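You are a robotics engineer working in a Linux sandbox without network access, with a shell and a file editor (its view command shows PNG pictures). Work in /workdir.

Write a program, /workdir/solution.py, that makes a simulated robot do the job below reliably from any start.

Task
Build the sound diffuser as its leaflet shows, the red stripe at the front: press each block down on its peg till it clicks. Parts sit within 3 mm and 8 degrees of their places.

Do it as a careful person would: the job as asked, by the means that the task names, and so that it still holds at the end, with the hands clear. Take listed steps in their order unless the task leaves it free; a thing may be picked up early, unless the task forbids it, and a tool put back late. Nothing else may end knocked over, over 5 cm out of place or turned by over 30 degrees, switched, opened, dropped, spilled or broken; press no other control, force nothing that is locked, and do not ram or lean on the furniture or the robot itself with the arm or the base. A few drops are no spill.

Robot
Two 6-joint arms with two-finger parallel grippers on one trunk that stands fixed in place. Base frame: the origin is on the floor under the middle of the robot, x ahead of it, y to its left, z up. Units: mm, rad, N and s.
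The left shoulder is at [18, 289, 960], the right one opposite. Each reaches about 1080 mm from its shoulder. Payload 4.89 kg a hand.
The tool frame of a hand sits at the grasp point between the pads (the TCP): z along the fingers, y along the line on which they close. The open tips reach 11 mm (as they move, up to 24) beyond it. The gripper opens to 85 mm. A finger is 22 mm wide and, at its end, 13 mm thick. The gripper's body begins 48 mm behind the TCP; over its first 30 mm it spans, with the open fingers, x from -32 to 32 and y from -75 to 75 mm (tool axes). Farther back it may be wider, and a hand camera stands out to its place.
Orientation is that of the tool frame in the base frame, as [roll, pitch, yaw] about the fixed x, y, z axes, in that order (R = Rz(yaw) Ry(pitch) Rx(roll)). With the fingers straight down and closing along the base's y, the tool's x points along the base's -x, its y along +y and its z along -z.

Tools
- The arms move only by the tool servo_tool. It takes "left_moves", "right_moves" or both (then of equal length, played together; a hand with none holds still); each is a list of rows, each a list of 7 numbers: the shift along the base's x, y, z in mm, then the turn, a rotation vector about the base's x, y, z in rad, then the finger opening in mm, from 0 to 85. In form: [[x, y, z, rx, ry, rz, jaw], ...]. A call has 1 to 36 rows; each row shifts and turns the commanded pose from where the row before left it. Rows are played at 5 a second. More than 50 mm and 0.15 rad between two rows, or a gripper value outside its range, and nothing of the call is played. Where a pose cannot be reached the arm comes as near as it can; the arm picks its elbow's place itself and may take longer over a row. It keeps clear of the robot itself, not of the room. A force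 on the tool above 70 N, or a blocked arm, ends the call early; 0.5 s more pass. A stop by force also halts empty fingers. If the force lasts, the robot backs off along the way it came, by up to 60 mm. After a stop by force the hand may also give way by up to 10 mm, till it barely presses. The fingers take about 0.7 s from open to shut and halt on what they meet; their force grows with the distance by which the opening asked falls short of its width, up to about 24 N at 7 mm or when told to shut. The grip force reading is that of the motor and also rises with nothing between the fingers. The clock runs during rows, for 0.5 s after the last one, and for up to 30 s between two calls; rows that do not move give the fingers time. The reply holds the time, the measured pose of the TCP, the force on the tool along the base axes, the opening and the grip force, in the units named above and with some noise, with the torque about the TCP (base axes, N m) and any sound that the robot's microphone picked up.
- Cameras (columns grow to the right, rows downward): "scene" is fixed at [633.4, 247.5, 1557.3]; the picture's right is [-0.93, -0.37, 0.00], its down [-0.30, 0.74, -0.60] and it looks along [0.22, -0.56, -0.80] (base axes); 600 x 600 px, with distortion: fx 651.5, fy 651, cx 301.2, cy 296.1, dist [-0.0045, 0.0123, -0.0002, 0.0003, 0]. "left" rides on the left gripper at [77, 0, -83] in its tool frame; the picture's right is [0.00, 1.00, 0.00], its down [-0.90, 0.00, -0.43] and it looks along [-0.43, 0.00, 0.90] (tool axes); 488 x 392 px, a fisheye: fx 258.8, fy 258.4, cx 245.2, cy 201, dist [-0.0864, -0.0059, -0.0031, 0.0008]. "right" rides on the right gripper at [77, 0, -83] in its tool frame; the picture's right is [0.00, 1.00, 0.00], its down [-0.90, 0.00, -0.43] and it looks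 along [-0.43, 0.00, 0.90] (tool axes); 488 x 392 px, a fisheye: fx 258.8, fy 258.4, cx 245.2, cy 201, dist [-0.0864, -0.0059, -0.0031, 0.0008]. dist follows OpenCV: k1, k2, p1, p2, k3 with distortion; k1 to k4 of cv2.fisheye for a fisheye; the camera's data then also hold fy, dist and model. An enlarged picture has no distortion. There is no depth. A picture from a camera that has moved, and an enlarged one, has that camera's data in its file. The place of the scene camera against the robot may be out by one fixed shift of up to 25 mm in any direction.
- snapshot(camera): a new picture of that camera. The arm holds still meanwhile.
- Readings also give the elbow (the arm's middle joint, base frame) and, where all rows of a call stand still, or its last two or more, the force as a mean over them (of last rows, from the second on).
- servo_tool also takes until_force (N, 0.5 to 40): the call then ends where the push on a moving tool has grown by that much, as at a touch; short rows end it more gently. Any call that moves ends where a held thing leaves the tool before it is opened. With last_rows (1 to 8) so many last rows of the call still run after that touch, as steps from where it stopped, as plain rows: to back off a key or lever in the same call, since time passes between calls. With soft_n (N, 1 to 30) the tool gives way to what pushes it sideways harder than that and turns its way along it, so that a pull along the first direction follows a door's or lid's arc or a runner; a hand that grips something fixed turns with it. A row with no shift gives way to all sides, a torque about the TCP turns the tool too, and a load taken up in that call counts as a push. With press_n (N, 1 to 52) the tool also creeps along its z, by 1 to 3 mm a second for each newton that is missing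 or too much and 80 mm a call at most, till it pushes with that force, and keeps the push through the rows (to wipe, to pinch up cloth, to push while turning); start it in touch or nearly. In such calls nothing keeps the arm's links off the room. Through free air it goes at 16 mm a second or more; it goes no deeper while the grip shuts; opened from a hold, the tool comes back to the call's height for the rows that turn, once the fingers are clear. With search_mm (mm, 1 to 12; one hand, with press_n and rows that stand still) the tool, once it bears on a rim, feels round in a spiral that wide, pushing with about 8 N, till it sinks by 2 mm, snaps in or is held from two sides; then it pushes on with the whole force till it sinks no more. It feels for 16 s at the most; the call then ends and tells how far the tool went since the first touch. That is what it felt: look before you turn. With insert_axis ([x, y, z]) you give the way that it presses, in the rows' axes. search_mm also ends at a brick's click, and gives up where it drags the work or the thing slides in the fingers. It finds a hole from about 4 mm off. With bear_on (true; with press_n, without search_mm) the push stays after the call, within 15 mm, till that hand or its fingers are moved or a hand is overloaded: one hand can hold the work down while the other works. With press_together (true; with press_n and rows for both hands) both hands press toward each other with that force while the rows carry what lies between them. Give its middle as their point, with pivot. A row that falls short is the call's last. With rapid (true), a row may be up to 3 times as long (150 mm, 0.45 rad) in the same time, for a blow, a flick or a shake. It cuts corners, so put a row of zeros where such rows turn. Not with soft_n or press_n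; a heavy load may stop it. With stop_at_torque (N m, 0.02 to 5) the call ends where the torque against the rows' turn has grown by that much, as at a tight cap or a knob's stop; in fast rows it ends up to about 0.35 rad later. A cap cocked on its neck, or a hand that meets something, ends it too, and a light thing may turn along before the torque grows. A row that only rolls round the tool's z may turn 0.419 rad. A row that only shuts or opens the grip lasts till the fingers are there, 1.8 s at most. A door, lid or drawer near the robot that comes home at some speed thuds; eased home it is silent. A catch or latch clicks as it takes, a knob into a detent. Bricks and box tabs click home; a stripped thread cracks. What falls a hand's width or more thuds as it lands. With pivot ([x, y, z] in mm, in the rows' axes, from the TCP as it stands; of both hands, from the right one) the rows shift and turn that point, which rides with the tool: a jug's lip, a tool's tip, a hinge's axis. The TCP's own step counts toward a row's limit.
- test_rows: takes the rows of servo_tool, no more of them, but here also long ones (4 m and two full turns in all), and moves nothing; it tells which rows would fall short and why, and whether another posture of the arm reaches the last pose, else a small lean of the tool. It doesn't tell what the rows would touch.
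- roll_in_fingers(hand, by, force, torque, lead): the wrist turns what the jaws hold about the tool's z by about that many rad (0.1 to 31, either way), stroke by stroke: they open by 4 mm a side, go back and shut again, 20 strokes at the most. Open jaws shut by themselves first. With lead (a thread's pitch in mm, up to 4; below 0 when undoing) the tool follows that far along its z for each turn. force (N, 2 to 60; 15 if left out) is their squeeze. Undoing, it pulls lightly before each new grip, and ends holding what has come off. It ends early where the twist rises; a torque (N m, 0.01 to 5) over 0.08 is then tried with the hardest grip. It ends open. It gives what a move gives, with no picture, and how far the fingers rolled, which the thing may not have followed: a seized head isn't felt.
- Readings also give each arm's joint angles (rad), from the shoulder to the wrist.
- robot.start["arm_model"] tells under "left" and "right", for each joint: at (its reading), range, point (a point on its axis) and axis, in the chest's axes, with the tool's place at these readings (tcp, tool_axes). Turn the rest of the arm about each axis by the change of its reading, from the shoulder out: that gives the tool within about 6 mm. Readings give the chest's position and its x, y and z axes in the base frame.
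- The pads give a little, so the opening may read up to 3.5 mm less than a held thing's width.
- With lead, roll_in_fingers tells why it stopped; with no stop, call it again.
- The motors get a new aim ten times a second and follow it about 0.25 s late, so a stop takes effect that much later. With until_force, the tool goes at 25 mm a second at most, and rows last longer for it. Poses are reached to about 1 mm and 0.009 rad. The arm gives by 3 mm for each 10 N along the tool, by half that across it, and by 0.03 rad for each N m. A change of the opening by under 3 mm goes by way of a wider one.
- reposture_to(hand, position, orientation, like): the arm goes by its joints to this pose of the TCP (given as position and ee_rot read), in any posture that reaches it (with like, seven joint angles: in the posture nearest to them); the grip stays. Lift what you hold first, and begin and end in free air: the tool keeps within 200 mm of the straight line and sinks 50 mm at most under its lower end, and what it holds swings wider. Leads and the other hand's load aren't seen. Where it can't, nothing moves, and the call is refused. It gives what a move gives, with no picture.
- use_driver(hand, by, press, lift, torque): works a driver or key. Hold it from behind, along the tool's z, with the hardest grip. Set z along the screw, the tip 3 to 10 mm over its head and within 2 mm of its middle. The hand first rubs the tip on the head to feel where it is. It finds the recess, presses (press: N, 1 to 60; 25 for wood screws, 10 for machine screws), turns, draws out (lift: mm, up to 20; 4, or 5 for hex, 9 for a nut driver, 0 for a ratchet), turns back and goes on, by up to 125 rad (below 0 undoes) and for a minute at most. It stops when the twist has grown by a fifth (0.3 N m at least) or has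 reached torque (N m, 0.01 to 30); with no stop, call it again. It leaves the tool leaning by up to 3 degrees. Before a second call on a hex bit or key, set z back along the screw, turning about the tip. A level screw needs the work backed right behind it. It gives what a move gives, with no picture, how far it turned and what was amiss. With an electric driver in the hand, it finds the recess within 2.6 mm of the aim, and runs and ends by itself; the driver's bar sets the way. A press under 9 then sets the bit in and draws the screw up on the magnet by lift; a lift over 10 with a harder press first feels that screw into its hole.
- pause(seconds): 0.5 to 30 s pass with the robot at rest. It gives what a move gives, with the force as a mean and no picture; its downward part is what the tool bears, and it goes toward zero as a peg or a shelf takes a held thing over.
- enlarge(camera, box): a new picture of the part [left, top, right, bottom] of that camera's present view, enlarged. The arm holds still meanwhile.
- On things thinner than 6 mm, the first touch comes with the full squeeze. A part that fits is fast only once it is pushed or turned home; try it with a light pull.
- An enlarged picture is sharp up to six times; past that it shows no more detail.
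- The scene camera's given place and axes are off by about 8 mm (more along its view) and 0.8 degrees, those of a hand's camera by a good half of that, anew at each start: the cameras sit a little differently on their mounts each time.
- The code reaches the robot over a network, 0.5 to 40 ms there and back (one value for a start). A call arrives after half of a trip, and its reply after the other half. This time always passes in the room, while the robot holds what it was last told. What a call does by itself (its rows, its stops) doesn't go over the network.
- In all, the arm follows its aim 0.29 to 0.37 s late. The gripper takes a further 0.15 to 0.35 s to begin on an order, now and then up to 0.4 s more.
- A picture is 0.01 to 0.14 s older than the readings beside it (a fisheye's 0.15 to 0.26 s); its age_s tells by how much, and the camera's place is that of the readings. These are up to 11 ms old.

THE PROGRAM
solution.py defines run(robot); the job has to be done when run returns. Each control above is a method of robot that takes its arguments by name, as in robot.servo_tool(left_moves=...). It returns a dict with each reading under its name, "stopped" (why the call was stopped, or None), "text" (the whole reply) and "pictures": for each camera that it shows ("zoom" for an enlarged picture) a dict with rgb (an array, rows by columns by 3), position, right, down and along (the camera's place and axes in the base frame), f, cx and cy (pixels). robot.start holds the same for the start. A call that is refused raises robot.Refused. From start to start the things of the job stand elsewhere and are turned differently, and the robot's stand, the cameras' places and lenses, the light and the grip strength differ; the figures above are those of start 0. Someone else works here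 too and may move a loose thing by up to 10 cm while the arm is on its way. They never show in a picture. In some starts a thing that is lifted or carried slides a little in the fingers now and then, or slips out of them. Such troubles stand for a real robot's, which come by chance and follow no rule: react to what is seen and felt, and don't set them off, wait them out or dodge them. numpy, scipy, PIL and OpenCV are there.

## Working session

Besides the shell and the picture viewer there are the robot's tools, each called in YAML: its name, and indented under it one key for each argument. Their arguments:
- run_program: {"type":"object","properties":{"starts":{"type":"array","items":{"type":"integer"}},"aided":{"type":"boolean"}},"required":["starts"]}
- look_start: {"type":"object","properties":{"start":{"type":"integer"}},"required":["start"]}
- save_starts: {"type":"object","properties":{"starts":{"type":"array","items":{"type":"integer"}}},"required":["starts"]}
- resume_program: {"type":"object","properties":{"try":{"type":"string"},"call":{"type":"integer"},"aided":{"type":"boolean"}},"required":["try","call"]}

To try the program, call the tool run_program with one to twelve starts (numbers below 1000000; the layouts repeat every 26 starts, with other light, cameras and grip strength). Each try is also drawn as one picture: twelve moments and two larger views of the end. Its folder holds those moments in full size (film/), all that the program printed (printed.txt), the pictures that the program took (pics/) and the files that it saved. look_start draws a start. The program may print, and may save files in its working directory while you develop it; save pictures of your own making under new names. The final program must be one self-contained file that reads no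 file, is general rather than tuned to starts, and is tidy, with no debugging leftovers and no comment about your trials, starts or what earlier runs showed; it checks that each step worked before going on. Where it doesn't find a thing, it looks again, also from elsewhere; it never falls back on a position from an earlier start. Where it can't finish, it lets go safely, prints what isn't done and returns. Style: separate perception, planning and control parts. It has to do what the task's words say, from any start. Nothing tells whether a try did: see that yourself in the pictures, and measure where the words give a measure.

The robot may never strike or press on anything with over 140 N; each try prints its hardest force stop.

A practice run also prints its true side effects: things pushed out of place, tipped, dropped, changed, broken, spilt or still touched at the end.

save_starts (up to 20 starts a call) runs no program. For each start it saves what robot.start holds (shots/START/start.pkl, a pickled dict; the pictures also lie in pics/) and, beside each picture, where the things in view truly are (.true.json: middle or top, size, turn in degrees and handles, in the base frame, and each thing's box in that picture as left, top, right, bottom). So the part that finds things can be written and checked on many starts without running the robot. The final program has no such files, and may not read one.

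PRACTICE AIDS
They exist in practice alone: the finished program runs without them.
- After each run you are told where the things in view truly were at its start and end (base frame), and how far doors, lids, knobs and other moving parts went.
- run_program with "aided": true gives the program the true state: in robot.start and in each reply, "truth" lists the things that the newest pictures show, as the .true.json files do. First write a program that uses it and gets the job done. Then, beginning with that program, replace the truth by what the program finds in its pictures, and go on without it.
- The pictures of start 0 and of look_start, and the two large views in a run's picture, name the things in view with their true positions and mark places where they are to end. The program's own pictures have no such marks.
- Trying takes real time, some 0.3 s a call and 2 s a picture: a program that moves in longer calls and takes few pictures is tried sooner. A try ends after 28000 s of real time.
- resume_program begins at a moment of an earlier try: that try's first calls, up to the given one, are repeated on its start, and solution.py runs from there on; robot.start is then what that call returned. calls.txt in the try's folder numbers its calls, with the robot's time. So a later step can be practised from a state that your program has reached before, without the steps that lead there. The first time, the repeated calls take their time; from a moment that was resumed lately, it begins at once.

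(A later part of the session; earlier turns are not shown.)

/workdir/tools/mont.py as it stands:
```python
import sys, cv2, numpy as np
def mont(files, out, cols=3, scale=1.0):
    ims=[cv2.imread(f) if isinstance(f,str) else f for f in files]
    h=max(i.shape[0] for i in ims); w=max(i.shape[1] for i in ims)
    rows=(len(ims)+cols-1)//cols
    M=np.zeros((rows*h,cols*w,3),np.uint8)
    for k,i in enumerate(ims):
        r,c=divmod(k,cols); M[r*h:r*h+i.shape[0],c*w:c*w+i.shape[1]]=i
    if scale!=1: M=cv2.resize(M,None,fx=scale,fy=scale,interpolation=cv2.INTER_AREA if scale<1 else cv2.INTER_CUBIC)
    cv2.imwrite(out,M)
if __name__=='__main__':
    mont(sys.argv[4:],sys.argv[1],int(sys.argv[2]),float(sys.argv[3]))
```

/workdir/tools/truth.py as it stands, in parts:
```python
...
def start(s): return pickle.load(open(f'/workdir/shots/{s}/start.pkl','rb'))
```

```bash
cd /workdir; mkdir -p exp; cat > exp/base.py <<'EOF'
import numpy as np, pickle
from scipy.spatial.transform import Rotation as Ro
DOWN=np.diag([-1.,1,-1])
def Rz(a): return Ro.from_rotvec([0,0,a]).as_matrix()
def Ry(a): return Ro.from_rotvec([0,a,0]).as_matrix()
def ori(yaw,tilt=0): return Rz(yaw)@Ry(-tilt)@DOWN
class H:
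    def __init__(s,robot,side='right'):
        s.r=robot; s.side=side; s.last=robot.start; s.jaw=s.last[side+'_opening']; s.jaw=min(85,s.jaw); s.log=[]
    @property
    def p(s): return np.array(s.last[s.side+'_position'])
    @property
    def R(s): return Ro.from_euler('xyz',s.last[s.side+'_ee_rot']).as_matrix()
    def rows(s,rows,**k):
        s.last=s.r.servo_tool(**{s.side+'_moves':[[float(x) for x in r] for r in rows]},**k); return s.last
    def go(s,p=None,R=None,jaw=None,step=40,**k):
        d=np.zeros(3) if p is None else np.array(p)-s.p
        w=np.zeros(3) if R is None else Ro.from_matrix(R@s.R.T).as_rotvec()
        if jaw is not None: s.jaw=jaw
        n=max(1,int(np.ceil(max(np.linalg.norm(d)/step,np.linalg.norm(w)/0.14))))
        return s.rows([[*(d/n),*(w/n),s.jaw]]*n,**k)
    def grip(s,jaw):
        s.jaw=jaw; return s.rows([[0]*6+[jaw]]*2)
    def show(s,tag):
        l=s.last; h=s.side
        extra={k:v for k,v in l.items() if not k.startswith(('left','right','chest')) and k not in('text','truth','pictures','time_s','stopped')}
        print(tag,l['time_s'],l[h+'_position'],l[h+'_ee_rot'],'F',l[h+'_force'],'T',l[h+'_ft_torque'],'o',l[h+'_opening'],l[h+'_grasp_force'],l['stopped'],extra)
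EOF
cat > exp/e2.py <<'EOF'
def run(robot):
    L=H(robot,'left'); L.go([480,350,1050])
    h=H(robot); h.last=L.last
    P=np.array([777,-190,920.])
    meta=[]
    def shot(box):
        r=robot.enlarge(camera='scene',box=box); meta.append((h.p,h.R,h.last['right_opening'],r['pictures']['zoom']))
    for yaw in (-58.2,31.8):
        h.go(P,ori(np.radians(yaw)),85); h.show('at')
        h.go(P,ori(np.radians(yaw)),85); h.show('again')
        h.go(P,ori(np.radians(yaw)),85); h.show('again')
        shot([140,0,460,320]); shot([220,150,380,310])
        for j in (56,38,0):
            h.grip(j); h.show('jaw'); shot([220,150,380,310])
    h.grip(60)
    T=robot.start['truth']
    b=min([t for t in T if 'orange' in t['name']],key=lambda t:t['centre'][0]); print(b)
    c=np.array(b['centre']); yaw=np.radians((b['yaw']+45)%90-45)
    h.go([c[0],c[1],920],ori(yaw)); h.go([c[0],c[1],797],ori(yaw)); h.show('down')
    h.grip(0); h.show('shut')
    robot.snapshot(camera='right'); robot.enlarge(camera='right',box=[165,150,325,310])
    h.go([c[0],c[1],960]); h.show('up')
    h.go([720,-200,1000],ori(np.radians(90),np.radians(80))); h.show('tilt')
    shot([200,100,400,300])
    pickle.dump(meta,open('meta.pkl','wb'))
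EOF
cat exp/base.py exp/e2.py > solution.py
```

```text
(no output)
```

run_program:
  starts: [14]
  aided: true

```text
start 14: the program ran to its end; ended at 35 s after 32 calls; force stops 0; side effects: tile orange is still touched; picture: runs/006_start14/film.png
truly, at the start (base frame, mm): grey diffuser board middle [822.0, -319.0, 756.0], turned 176.0 degrees; cream diffuser block middle [685.0, -189.0, 755.0], turned -80.0 degrees; cream diffuser block middle [632.0, -459.0, 755.0], turned -92.0 degrees; cream diffuser block middle [752.0, -120.0, 755.0], turned -119.0 degrees; orange diffuser block middle [730.0, -489.0, 767.0], turned -77.0 degrees; orange diffuser block middle [677.0, -310.0, 767.0], turned -76.0 degrees; orange diffuser block middle [886.0, -520.0, 767.0], turned -170.0 degrees; teal diffuser block middle [818.0, -108.0, 780.0], turned -95.0 degrees; teal diffuser block middle [808.0, -511.0, 780.0], turned -129.0 degrees; teal diffuser block middle [848.0, -191.0, 780.0], turned -81.0 degrees; brown diffuser block middle [862.0, -591.0, 792.0], turned -67.0 degrees; brown diffuser block middle [891.0, -115.0, 792.0], turned -21.0 degrees; brown diffuser block middle [911.0, -460.0, 792.0], turned -89.0 degrees; address label middle [742.0, 25.0, 815.0], turned -90.0 degrees; label feeder middle [786.0, 25.0, 777.0], turned -90.0 degrees; teal mailer right inner wall middle [753.0, 161.0, 741.0], turned to 0.0 degrees (shut 90.0, open 0.0)
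truly, at the end (base frame, mm): grey diffuser board middle [822.0, -319.0, 756.0], turned 176.0 degrees; cream diffuser block middle [685.0, -189.0, 755.0], turned -80.0 degrees; cream diffuser block middle [632.0, -459.0, 755.0], turned -92.0 degrees; cream diffuser block middle [752.0, -120.0, 755.0], turned -119.0 degrees; orange diffuser block middle [730.0, -489.0, 767.0], turned -77.0 degrees; orange diffuser block middle [720.0, -170.0, 995.0], turned 0.0 degrees; orange diffuser block middle [886.0, -520.0, 767.0], turned -170.0 degrees; teal diffuser block middle [818.0, -108.0, 780.0], turned -95.0 degrees; teal diffuser block middle [808.0, -511.0, 780.0], turned -129.0 degrees; teal diffuser block middle [848.0, -191.0, 780.0], turned -81.0 degrees; brown diffuser block middle [862.0, -591.0, 792.0], turned -67.0 degrees; brown diffuser block middle [891.0, -115.0, 792.0], turned -21.0 degrees; brown diffuser block middle [911.0, -460.0, 792.0], turned -89.0 degrees; address label middle [742.0, 25.0, 815.0], turned -90.0 degrees; label feeder middle [786.0, 25.0, 777.0], turned -90.0 degrees; teal mailer front wall middle [668.0, 350.0, 741.0], turned to 0.0 degrees (shut 90.0, open 0.0)
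truly, parts that move: teal mailer right inner wall turns from 90 (shut) to 0 (open) degrees: 0 at the start, 0 to 0 on the way, 0 at the end; teal mailer front wall turns from 90 (shut) to 0 (open) degrees: 0 at the start, 0 to 0 on the way, 0 at the end; teal mailer left front ear turns from 90 (shut) to 0 (open) degrees: -0 at the start, -0 to -0 on the way, -0 at the end; teal mailer right front ear turns from 90 (shut) to 0 (open) degrees: -0 at the start, -0 to -0 on the way, -0 at the end
at 6.3 [775.1, -190.9, 921.5] [3.138, 0.0, 2.128] F [-0.6, 0.8, -0.6] T [-0.03, -0.02, 0.0] o 85.2 0.1 None {}
again 8.0 [777.9, -189.2, 918.7] [-3.135, 0.0, 2.128] F [-0.7, -0.3, -0.1] T [-0.03, 0.0, -0.01] o 85.2 0.0 None {}
again 8.8 [776.6, -189.9, 919.6] [3.14, 0.0, 2.119] F [0.2, 0.2, -0.3] T [-0.02, -0.02, 0.01] o 85.2 0.1 None {}
jaw 10.5 [776.7, -189.9, 919.5] [3.14, 0.0, 2.119] F [-0.2, 0.2, 0.3] T [0.02, -0.01, 0.0] o 56.3 0.0 None {}
jaw 12.0 [776.7, -189.9, 919.6] [3.14, 0.0, 2.119] F [0.3, 0.6, 0.9] T [0.01, 0.01, -0.04] o 38.5 0.1 None {}
jaw 13.6 [776.7, -189.9, 919.6] [3.14, 0.0, 2.119] F [-0.2, -0.1, -0.8] T [0.0, -0.01, 0.01] o 0.0 32.7 None {}
at 16.7 [777.2, -190.7, 919.4] [3.136, 0.0, -2.585] F [-0.2, -0.6, 0.5] T [0.02, 0.01, -0.02] o 85.1 0.1 None {}
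again 17.5 [777.8, -189.2, 920.5] [-3.136, 0.0, -2.585] F [-0.3, 0.2, 0.4] T [-0.02, -0.03, 0.01] o 85.1 0.1 None {}
again 18.4 [776.8, -189.5, 919.5] [-3.138, 0.0, -2.587] F [0.2, -0.7, -0.9] T [0.01, -0.01, -0.01] o 85.1 0.0 None {}
jaw 19.8 [776.0, -190.2, 919.6] [3.137, 0.0, -2.587] F [0.0, 0.1, -0.1] T [0.01, 0.02, 0.0] o 56.3 0.0 None {}
jaw 21.3 [776.0, -190.2, 919.6] [3.137, 0.0, -2.587] F [-0.5, 0.2, 0.9] T [-0.02, 0.0, 0.0] o 38.6 0.1 None {}
jaw 22.9 [776.0, -190.2, 919.6] [3.137, 0.0, -2.587] F [0.1, -0.4, -0.1] T [0.01, -0.01, 0.01] o 0.0 32.0 None {}
{'name': 'orange diffuser block', 'centre': [677.0, -310.0, 767.0], 'size': [40.0, 40.0, 55.0], 'yaw': -76.0, 'tilt': 0, 'foot_top_z': [740.0, 795.0]}
down 27.8 [676.8, -310.8, 798.0] [-3.14, -0.002, -2.897] F [-0.9, 0.0, 0.2] T [0.02, 0.0, 0.0] o 60.1 0.0 None {}
shut 30.0 [676.7, -310.9, 798.1] [3.141, -0.002, -2.897] F [0.0, 0.1, -0.3] T [0.0, -0.03, 0.0] o 40.0 42.7 None {}
up 31.7 [676.2, -309.4, 961.1] [3.141, -0.002, -2.897] F [-1.2, -0.2, -0.6] T [0.01, 0.02, -0.01] o 40.0 42.0 None {}
tilt 35.1 [719.9, -200.4, 999.6] [3.135, 1.398, -1.585] F [-0.3, -0.6, 0.6] T [-0.01, -0.06, -0.05] o 40.0 43.0 None {}
```

```bash
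cd /workdir/runs/006_start14; ls . pics; cd pics; python3 /workdir/tools/mont.py /workdir/view/a.png 3 1 $(ls *zoom*.png | sed -n '1p;2p;4p;6p;7p;9p');  python3 /workdir/tools/mont.py /workdir/view/b.png 3 1 $(ls *.png | tail -3)
```

```text
.:
calls.txt
film
film.png
meta.pkl
pics
printed.txt
solution.py

pics:
000_left.json
000_left.png
000_right.json
000_right.png
000_scene.json
000_scene.png
006_zoom.json
006_zoom.png
007_zoom.json
007_zoom.png
009_zoom.json
009_zoom.png
012_zoom.json
012_zoom.png
014_zoom.json
014_zoom.png
019_zoom.json
019_zoom.png
020_zoom.json
020_zoom.png
022_zoom.json
022_zoom.png
024_zoom.json
024_zoom.png
027_zoom.json
027_zoom.png
033_right.json
033_right.png
034_zoom.json
034_zoom.png
038_zoom.json
038_zoom.png
```

View /workdir/view/a.png

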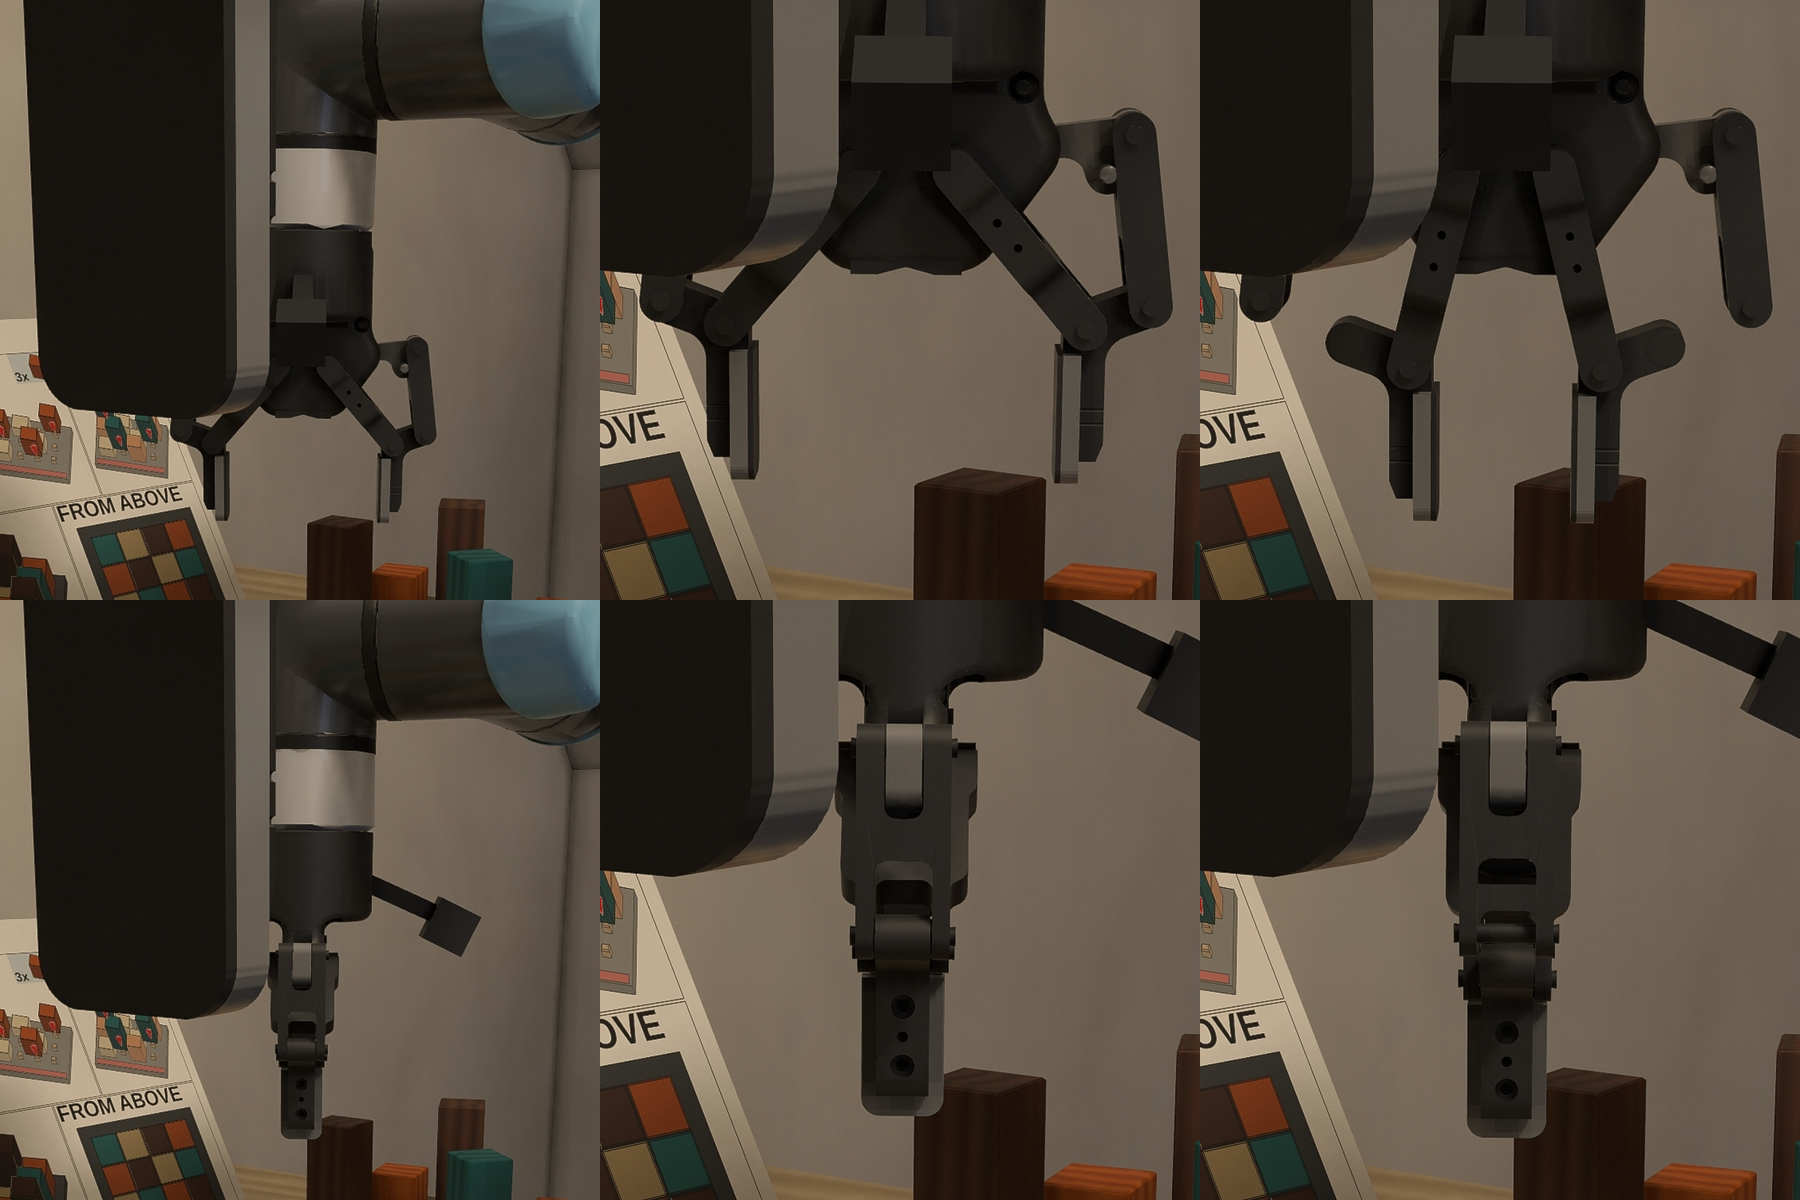

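View /workdir/view/b.png

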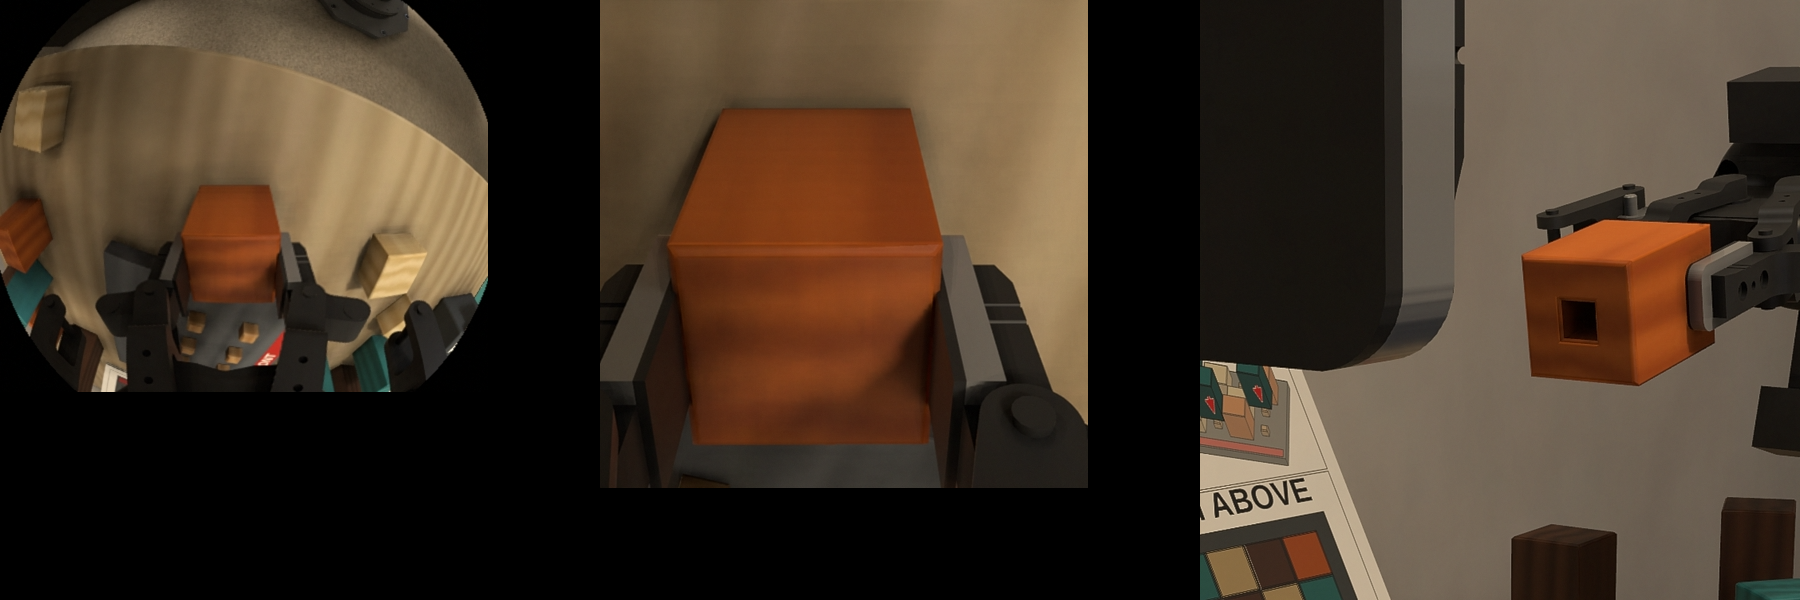

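```bash
cd /workdir; cat > exp/grid.py <<'EOF'
import pickle,numpy as np,cv2,sys
sys.path.insert(0,'tools'); from mont import mont
M=pickle.load(open('runs/006_start14/meta.pkl','rb'))
def rect(m,ax,lim,s=4):
    p,R,o,pic=m
    a=np.arange(lim[0],lim[1],1/s); z=np.arange(lim[2],lim[3],1/s)
    A,Z=np.meshgrid(a,z)
    P=p+A[...,None]*R[:,ax]+Z[...,None]*R[:,2]-pic['position']
    u=pic['cx']+pic['f']*(P@pic['right'])/(P@pic['along']); v=pic['cy']+pic['f']*(P@pic['down'])/(P@pic['along'])
    im=cv2.remap(pic['rgb'][...,::-1].copy(),u.astype('f'),v.astype('f'),cv2.INTER_LINEAR)
    im=(255*(im/255.)**0.55).astype('uint8')
    for x in range(-200,200,20):
        X=int((x-lim[0])*s); cv2.line(im,(X,0),(X,im.shape[0]),(0,255,255) if x else (0,0,255),1); cv2.putText(im,str(x),(X+2,12),0,.4,(255,255,255))
    for x in range(-300,100,20):
        X=int((x-lim[2])*s); cv2.line(im,(0,X),(im.shape[1],X),(0,255,255) if x else (0,0,255),1); cv2.putText(im,str(x),(2,X-2),0,.4,(255,255,255))
    return im
mont([rect(M[1],1,(-90,90,-110,35)),rect(M[3],1,(-90,90,-110,35)),rect(M[4],1,(-90,90,-110,35)),rect(M[8],0,(-90,90,-110,35))],'view/a.png',2)
mont([rect(M[0],1,(-110,110,-290,35),3),rect(M[5],0,(-110,110,-290,35),3)],'view/b.png',2)
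EOF
python3 exp/grid.py
```

```text
(no output)
```

View /workdir/view/a.png

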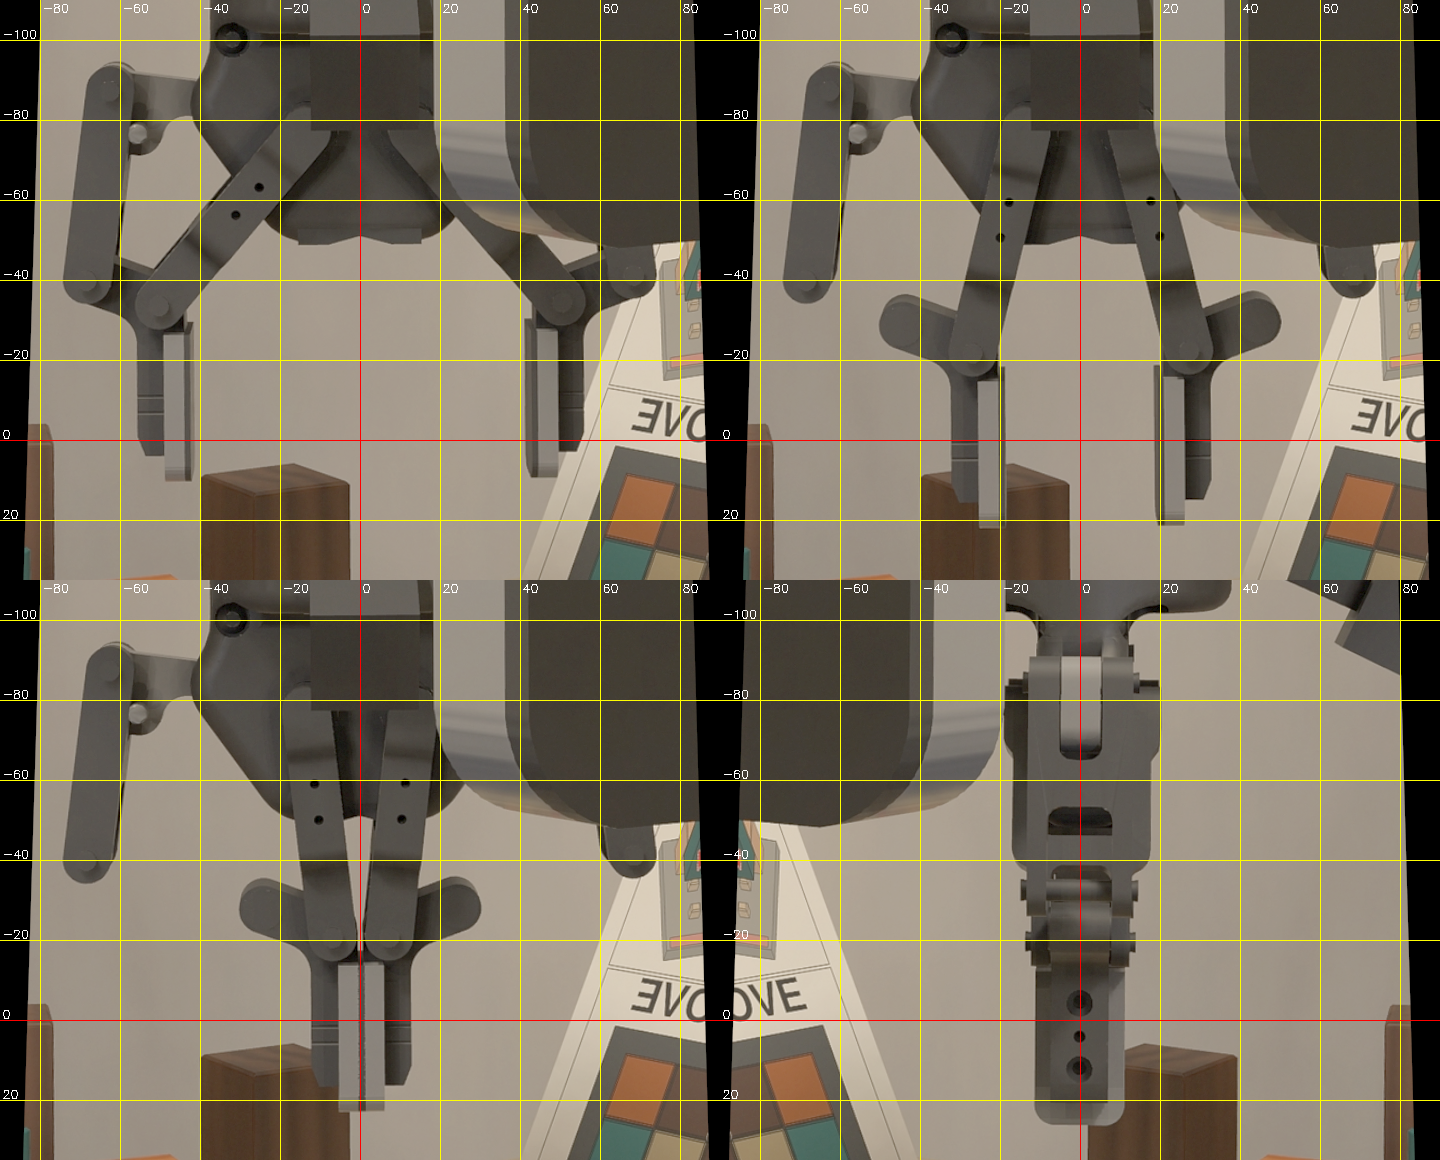

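View /workdir/view/b.png

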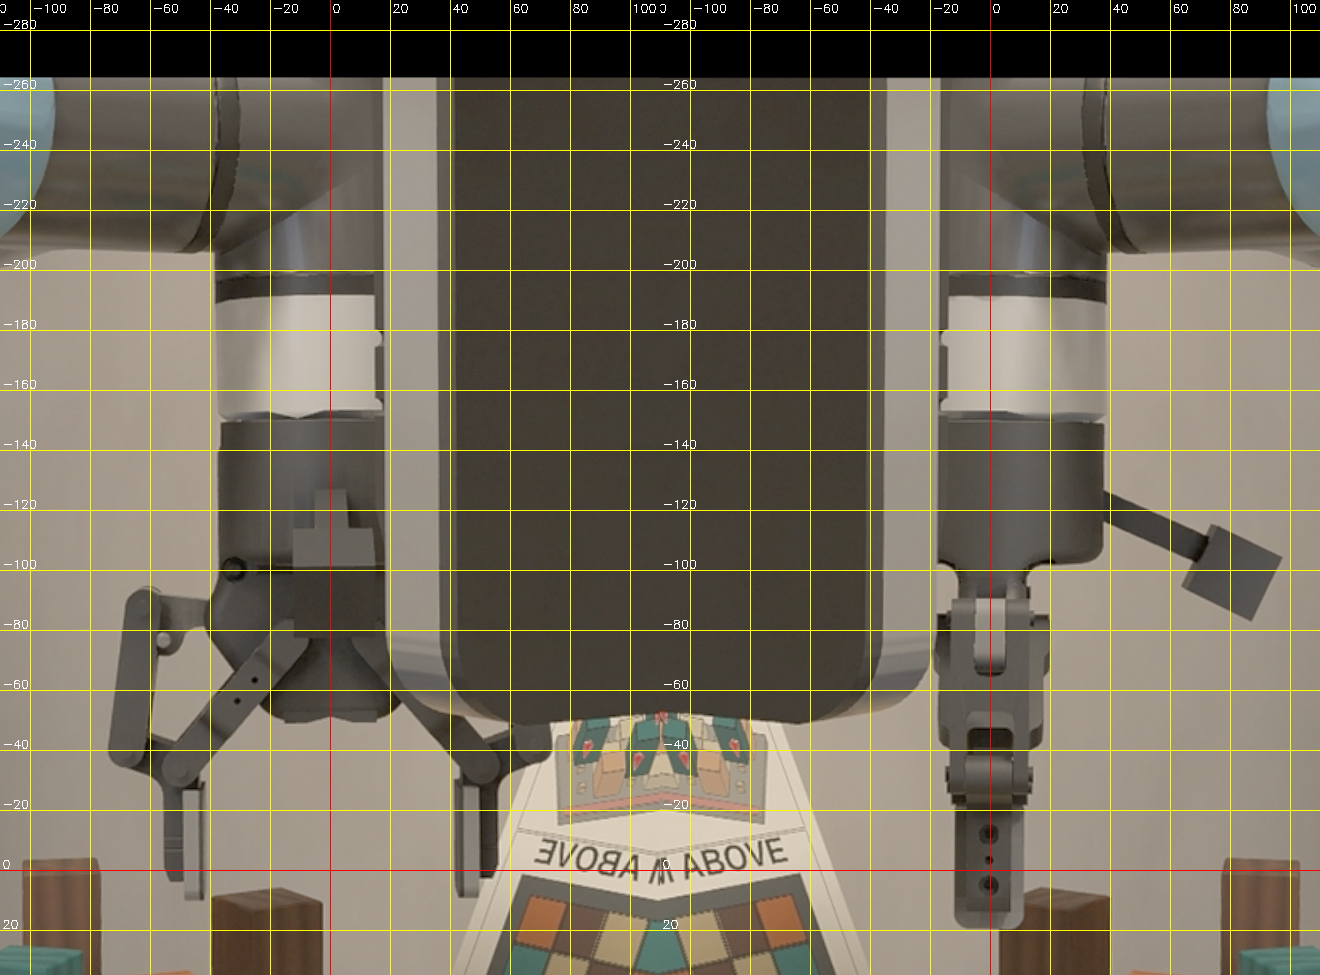

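```bash
cd /workdir; cat > exp/e3.py <<'EOF'
def fish(pic,P):
    d=np.atleast_2d(P)-pic['position']; x=d@pic['right']; y=d@pic['down']; z=d@pic['along']
    r=np.hypot(x,y); t=np.arctan2(r,z); k=pic['dist']; td=t*(1+k[0]*t**2+k[1]*t**4+k[2]*t**6+k[3]*t**8)
    return np.c_[pic['cx']+pic['f']*td*x/r,pic['cy']+pic['fy']*td*y/r]
def run(robot):
    h=H(robot); T=robot.start['truth']; meta=[]
    b=[t for t in T if 'board' in t['name']][0]; c=np.array(b['centre'])
    cam=robot.start['pictures']['right']; R0=h.R; cp=R0.T@(cam['position']-h.p)
    ax={k:R0.T@cam[k] for k in('right','down','along')}
    def shot(pts):
        pic=dict(cam,position=h.p+h.R@cp,**{k:h.R@v for k,v in ax.items()})
        uv=fish(pic,pts); lo=uv.min(0); hi=uv.max(0); m=(lo+hi)/2; s=(hi-lo).max()/2
        box=[int(max(0,m[0]-s)),int(max(0,m[1]-s)),int(min(488,m[0]+s)),int(min(392,m[1]+s))]
        r=robot.enlarge(camera='right',box=box); z=r['pictures']['zoom']; meta.append((h.p,h.R,box,z))
        print(box,z['f'],z['cx'],z['cy'],z['rgb'].shape,(h.R.T@(z['position']-h.p)).round(1),(h.R.T@z['along']).round(4),(h.R.T@z['right']).round(4))
    a=np.radians(b['yaw']); pts=np.array([c+Rz(a)@[x,y,0] for x in(-100,100) for y in(-85,85)])
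    for yaw,tilt,z in[(0,0,930),(80,0,930),(-80,0,930),(150,0,930),(0,25,930),(0,-20,900),(0,0,1050),(0,0,870),(-150,0,900)]:
        R=ori(np.radians(yaw),np.radians(tilt)); d=R@np.array([-0.25,0,0.97]); 
        camz=z+(R@cp)[2]; p=c-d*(camz-c[2])/-d[2]-R@cp
        if yaw==-150: h.go(p,ori(-1.3))
        h.go(p,R); print('err',(h.p-p).round(1),Ro.from_matrix(h.R@R.T).as_rotvec().round(3)); shot(pts)
    pickle.dump(meta,open('meta.pkl','wb'))
    h.go([740,-360,900],ori(-1.3)); h.go([740,-360,880],ori(0)); h.show('s')
    z=[0,0,0,0,0,0,85]
    for i in range(3): h.rows([z]); h.show('still')
    for d in [0.5,0.5,0.5,0.5,-0.5,-0.5,-0.5,-0.5,2,-2]:
        h.rows([[d,0,0,0,0,0,85]]); print('dx',d,h.p,h.last['right_ee_rot'],h.last['time_s'])
    for d in [0.5,0.5,0.5,0.5,-0.5,-0.5,-0.5,-0.5,2,-2]:
        h.rows([[0,d,0,0,0,0,85]]); print('dy',d,h.p,h.last['right_ee_rot'],h.last['time_s'])
    for d in [-10,-10,-10,10,10,10,-10]:
        h.rows([[0,0,d,0,0,0,85]]); print('dz',d,h.p,h.last['right_ee_rot'],h.last['time_s'])
    for d in [.004,.004,.004,-.004,-.004,-.004]:
        h.rows([[0,0,0,d,0,0,85]]); print('rx',d,h.p,h.last['right_ee_rot'],h.last['time_s'])
EOF
cat exp/base.py exp/e3.py > solution.py
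```

```text
(no output)
```

run_program:
  starts: [2]
  aided: true

```text
start 2: the program ran to its end; ended at 58 s after 57 calls; force stops 0; side effects: none; picture: runs/007_start2/film.png
truly, at the start (base frame, mm): grey diffuser board middle [736.0, -362.0, 756.0], turned -11.0 degrees; cream diffuser block middle [709.0, -195.0, 755.0], turned 17.0 degrees; cream diffuser block middle [638.0, -566.0, 755.0], turned -93.0 degrees; cream diffuser block middle [686.0, -88.0, 755.0], turned -112.0 degrees; orange diffuser block middle [703.0, -510.0, 767.0], turned -94.0 degrees; orange diffuser block middle [822.0, -199.0, 767.0], turned -52.0 degrees; orange diffuser block middle [765.0, -545.0, 767.0], turned 89.0 degrees; teal diffuser block middle [754.0, -124.0, 780.0], turned -95.0 degrees; teal diffuser block middle [891.0, -443.0, 780.0], turned 166.0 degrees; teal diffuser block middle [900.0, -182.0, 780.0], turned -108.0 degrees; brown diffuser block middle [857.0, -584.0, 792.0], turned -101.0 degrees; brown diffuser block middle [846.0, -77.0, 792.0], turned -100.0 degrees; brown diffuser block middle [881.0, -514.0, 792.0], turned -101.0 degrees; address label middle [742.0, 25.0, 815.0], turned -90.0 degrees; label feeder middle [786.0, 25.0, 777.0], turned -90.0 degrees; teal mailer right inner wall middle [753.0, 161.0, 741.0], turned to 0.0 degrees (shut 90.0, open 0.0)
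truly, at the end (base frame, mm): grey diffuser board middle [736.0, -362.0, 756.0], turned -11.0 degrees; cream diffuser block middle [709.0, -195.0, 755.0], turned 17.0 degrees; cream diffuser block middle [638.0, -566.0, 755.0], turned -93.0 degrees; cream diffuser block middle [686.0, -88.0, 755.0], turned -112.0 degrees; orange diffuser block middle [703.0, -510.0, 767.0], turned -94.0 degrees; orange diffuser block middle [822.0, -199.0, 767.0], turned -52.0 degrees; orange diffuser block middle [765.0, -545.0, 767.0], turned 89.0 degrees; teal diffuser block middle [754.0, -124.0, 780.0], turned -95.0 degrees; teal diffuser block middle [891.0, -443.0, 780.0], turned 166.0 degrees; teal diffuser block middle [900.0, -182.0, 780.0], turned -108.0 degrees; brown diffuser block middle [857.0, -584.0, 792.0], turned -101.0 degrees; brown diffuser block middle [846.0, -77.0, 792.0], turned -100.0 degrees; brown diffuser block middle [881.0, -514.0, 792.0], turned -101.0 degrees; address label middle [742.0, 25.0, 815.0], turned -90.0 degrees; label feeder middle [786.0, 25.0, 777.0], turned -90.0 degrees; diffuser leaflet middle [1091.0, -304.0, 873.0], turned -104.0 degrees
truly, parts that move: teal mailer right inner wall turns from 90 (shut) to 0 (open) degrees: 0 at the start, 0 to 0 on the way, 0 at the end
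12, 376, 268] 299.4 235.7 380.8 (488, 488, 3) [ 77.5   0.2 -84. ] [-0.4291  0.0016  0.9033] [ 7.0e-04  1.0e+00 -1.4e-03]
s 28.0 [739.7, -360.1, 879.4] [3.134, -0.005, -3.136] F [-0.2, 0.3, 0.2] T [0.03, -0.02, -0.04] o 85.1 0.0 None {}
still 28.8 [739.7, -360.1, 879.5] [3.135, -0.005, -3.14] F [0.1, -0.2, 0.5] T [0.04, 0.01, -0.03] o 85.1 0.2 None {}
still 29.6 [739.7, -360.1, 879.5] [3.135, -0.005, -3.14] F [-1.0, 0.0, 0.1] T [0.02, -0.01, -0.03] o 85.1 0.1 None {}
still 30.5 [739.7, -360.1, 879.5] [3.135, -0.005, -3.14] F [0.5, 0.0, -0.4] T [0.0, 0.03, 0.03] o 85.1 0.1 None {}
dx 0.5 [ 739.7 -360.1  879.5] [3.135, -0.005, -3.14] 31.3
dx 0.5 [ 740.9 -360.1  879.9] [3.135, -0.005, -3.14] 32.1
dx 0.5 [ 740.8 -360.1  880. ] [3.135, -0.005, -3.14] 33.0
dx 0.5 [ 742.2 -360.   879.9] [3.135, -0.005, -3.14] 33.8
dx -0.5 [ 740.9 -360.   879.8] [3.135, -0.005, -3.14] 34.6
dx -0.5 [ 740.8 -360.   879.9] [3.135, -0.005, -3.14] 35.5
dx -0.5 [ 740.8 -360.   879.9] [3.135, -0.005, -3.14] 36.3
dx -0.5 [ 740.1 -359.3  880. ] [3.135, -0.005, -3.14] 37.1
dx 2 [ 742.2 -359.9  880.1] [3.135, -0.005, -3.14] 38.0
dx -2 [ 739.5 -359.8  879.7] [3.135, -0.005, -3.14] 38.8
dy 0.5 [ 739.6 -359.9  879.8] [3.135, -0.005, -3.14] 39.6
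dy 0.5 [ 739.5 -358.4  879.8] [3.135, -0.005, -3.14] 40.5
dy 0.5 [ 739.5 -358.4  879.9] [3.135, -0.005, -3.14] 41.3
dy 0.5 [ 739.5 -358.4  879.8] [3.135, -0.005, -3.14] 42.1
dy -0.5 [ 739.5 -358.4  879.8] [3.135, -0.005, -3.14] 43.0
dy -0.5 [ 739.5 -358.4  879.8] [3.135, -0.005, -3.14] 43.8
dy -0.5 [ 739.6 -359.8  879.8] [3.135, -0.005, -3.14] 44.6
dy -0.5 [ 739.6 -359.6  879.8] [3.135, -0.005, -3.14] 45.5
dy 2 [ 739.7 -358.1  879.9] [3.135, -0.005, -3.14] 46.3
dy -2 [ 739.7 -359.5  879.7] [3.135, -0.005, -3.14] 47.1
dz -10 [ 738.9 -360.4  870.7] [3.135, -0.005, -3.14] 48.0
dz -10 [ 739.7 -359.9  859.5] [3.135, -0.005, -3.14] 48.8
dz -10 [ 739.5 -359.9  850.5] [3.135, -0.005, -3.14] 49.6
dz 10 [ 739.5 -360.   859.7] [3.135, -0.005, -3.14] 50.5
dz 10 [ 739.6 -359.9  869.8] [3.135, -0.005, -3.14] 51.3
dz 10 [ 739.8 -359.9  879.9] [3.135, -0.005, -3.14] 52.1
dz -10 [ 739.6 -359.8  869.7] [3.135, -0.005, -3.14] 53.0
rx 0.004 [ 739.7 -359.9  869.9] [3.135, -0.005, -3.14] 53.8
rx 0.004 [ 739.8 -360.   870. ] [3.13, 0.002, -3.14] 54.6
rx 0.004 [ 739.7 -359.9  869.9] [3.13, 0.0, -3.14] 55.5
rx -0.004 [ 739.7 -359.9  869.9] [3.13, 0.0, -3.14] 56.3
rx -0.004 [ 739.7 -360.   869.9] [3.13, 0.0, -3.14] 57.1
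rx -0.004 [ 739.7 -359.8  869.8] [3.134, -0.005, -3.14] 58.0
```

```bash
cd /workdir/runs/007_start2; head -19 printed.txt; cd pics; python3 /workdir/tools/mont.py /workdir/view/a.png 3 1 *zoom*.png
```

```text
err [ 0.5 -0.   0.2] [0.    0.004 0.   ]
[153, 48, 348, 243] 499.2 228.0 393.4 (488, 488, 3) [ 75.9   0.5 -83.7] [-4.316e-01 -5.000e-04  9.021e-01] [5.e-04 1.e+00 8.e-04]
err [-0.6  0.2  0.2] [0.002 0.    0.003]
[149, 53, 342, 245] 513.5 242.9 384.1 (488, 488, 3) [ 76.6  -0.9 -84. ] [-0.43   -0.0011  0.9029] [2.0e-04 1.0e+00 1.3e-03]
err [0.  0.5 0.3] [-0.003  0.003 -0.008]
[139, 35, 359, 255] 411.6 233.0 382.0 (488, 488, 3) [ 76.7   0.8 -84.1] [-0.4302  0.0026  0.9028] [ 8.0e-04  1.0e+00 -2.4e-03]
err [ 2.8 -3.2 -0.1] [-0.002  0.005  0.491]
[157, 53, 347, 243] 522.2 223.2 390.3 (488, 488, 3) [ 77.7  -0.2 -84.1] [-4.283e-01 -1.000e-04  9.036e-01] [1.4e-03 1.0e+00 7.0e-04]
err [68.9  1.3  0.2] [-0.678  0.005  3.036]
[157, 53, 348, 244] 519.0 221.9 388.7 (488, 488, 3) [ 78.1  -0.4 -83.8] [-4.289e-01 -3.000e-04  9.033e-01] [-1.e-04  1.e+00  3.e-04]
err [-72.7  -0.1  30.1] [ 0.537 -0.014  3.065]
[156, 53, 346, 244] 522.5 226.3 388.9 (488, 488, 3) [ 77.8  -0.4 -84. ] [-4.284e-01 -1.000e-04  9.036e-01] [-1.e-04  1.e+00  1.e-04]
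err [  15.6   -0.  -119.9] [-3.000e-03 -6.000e-03  3.111e+00]
[156, 53, 347, 244] 519.0 224.8 388.4 (488, 488, 3) [ 77.8  -0.4 -83.9] [-0.4285 -0.      0.9035] [-1.e-04  1.e+00  0.e+00]
err [-30.9  -1.4  60. ] [-2.000e-03 -6.000e-03  3.102e+00]
[155, 54, 345, 243] 524.1 229.3 388.3 (488, 488, 3) [ 77.5  -0.3 -84.1] [-4.275e-01 -1.000e-04  9.041e-01] [4.e-04 1.e+00 1.e-04]
err [-0.1  0.7 -0.1] [0.002 0.004 0.001]
[120, 12, 376, 268] 299.4 235.7 380.8 (488, 488, 3) [ 77.5   0.2 -84. ] [-0.4291  0.0016  0.9033] [ 7.0e-04  1.0e+00 -1.4e-03]
s 28.0 [739.7, -360.1, 879.4] [3.134, -0.005, -3.136] F [-0.2, 0.3, 0.2] T [0.03, -0.02, -0.04] o 85.1 0.0 None {}
```

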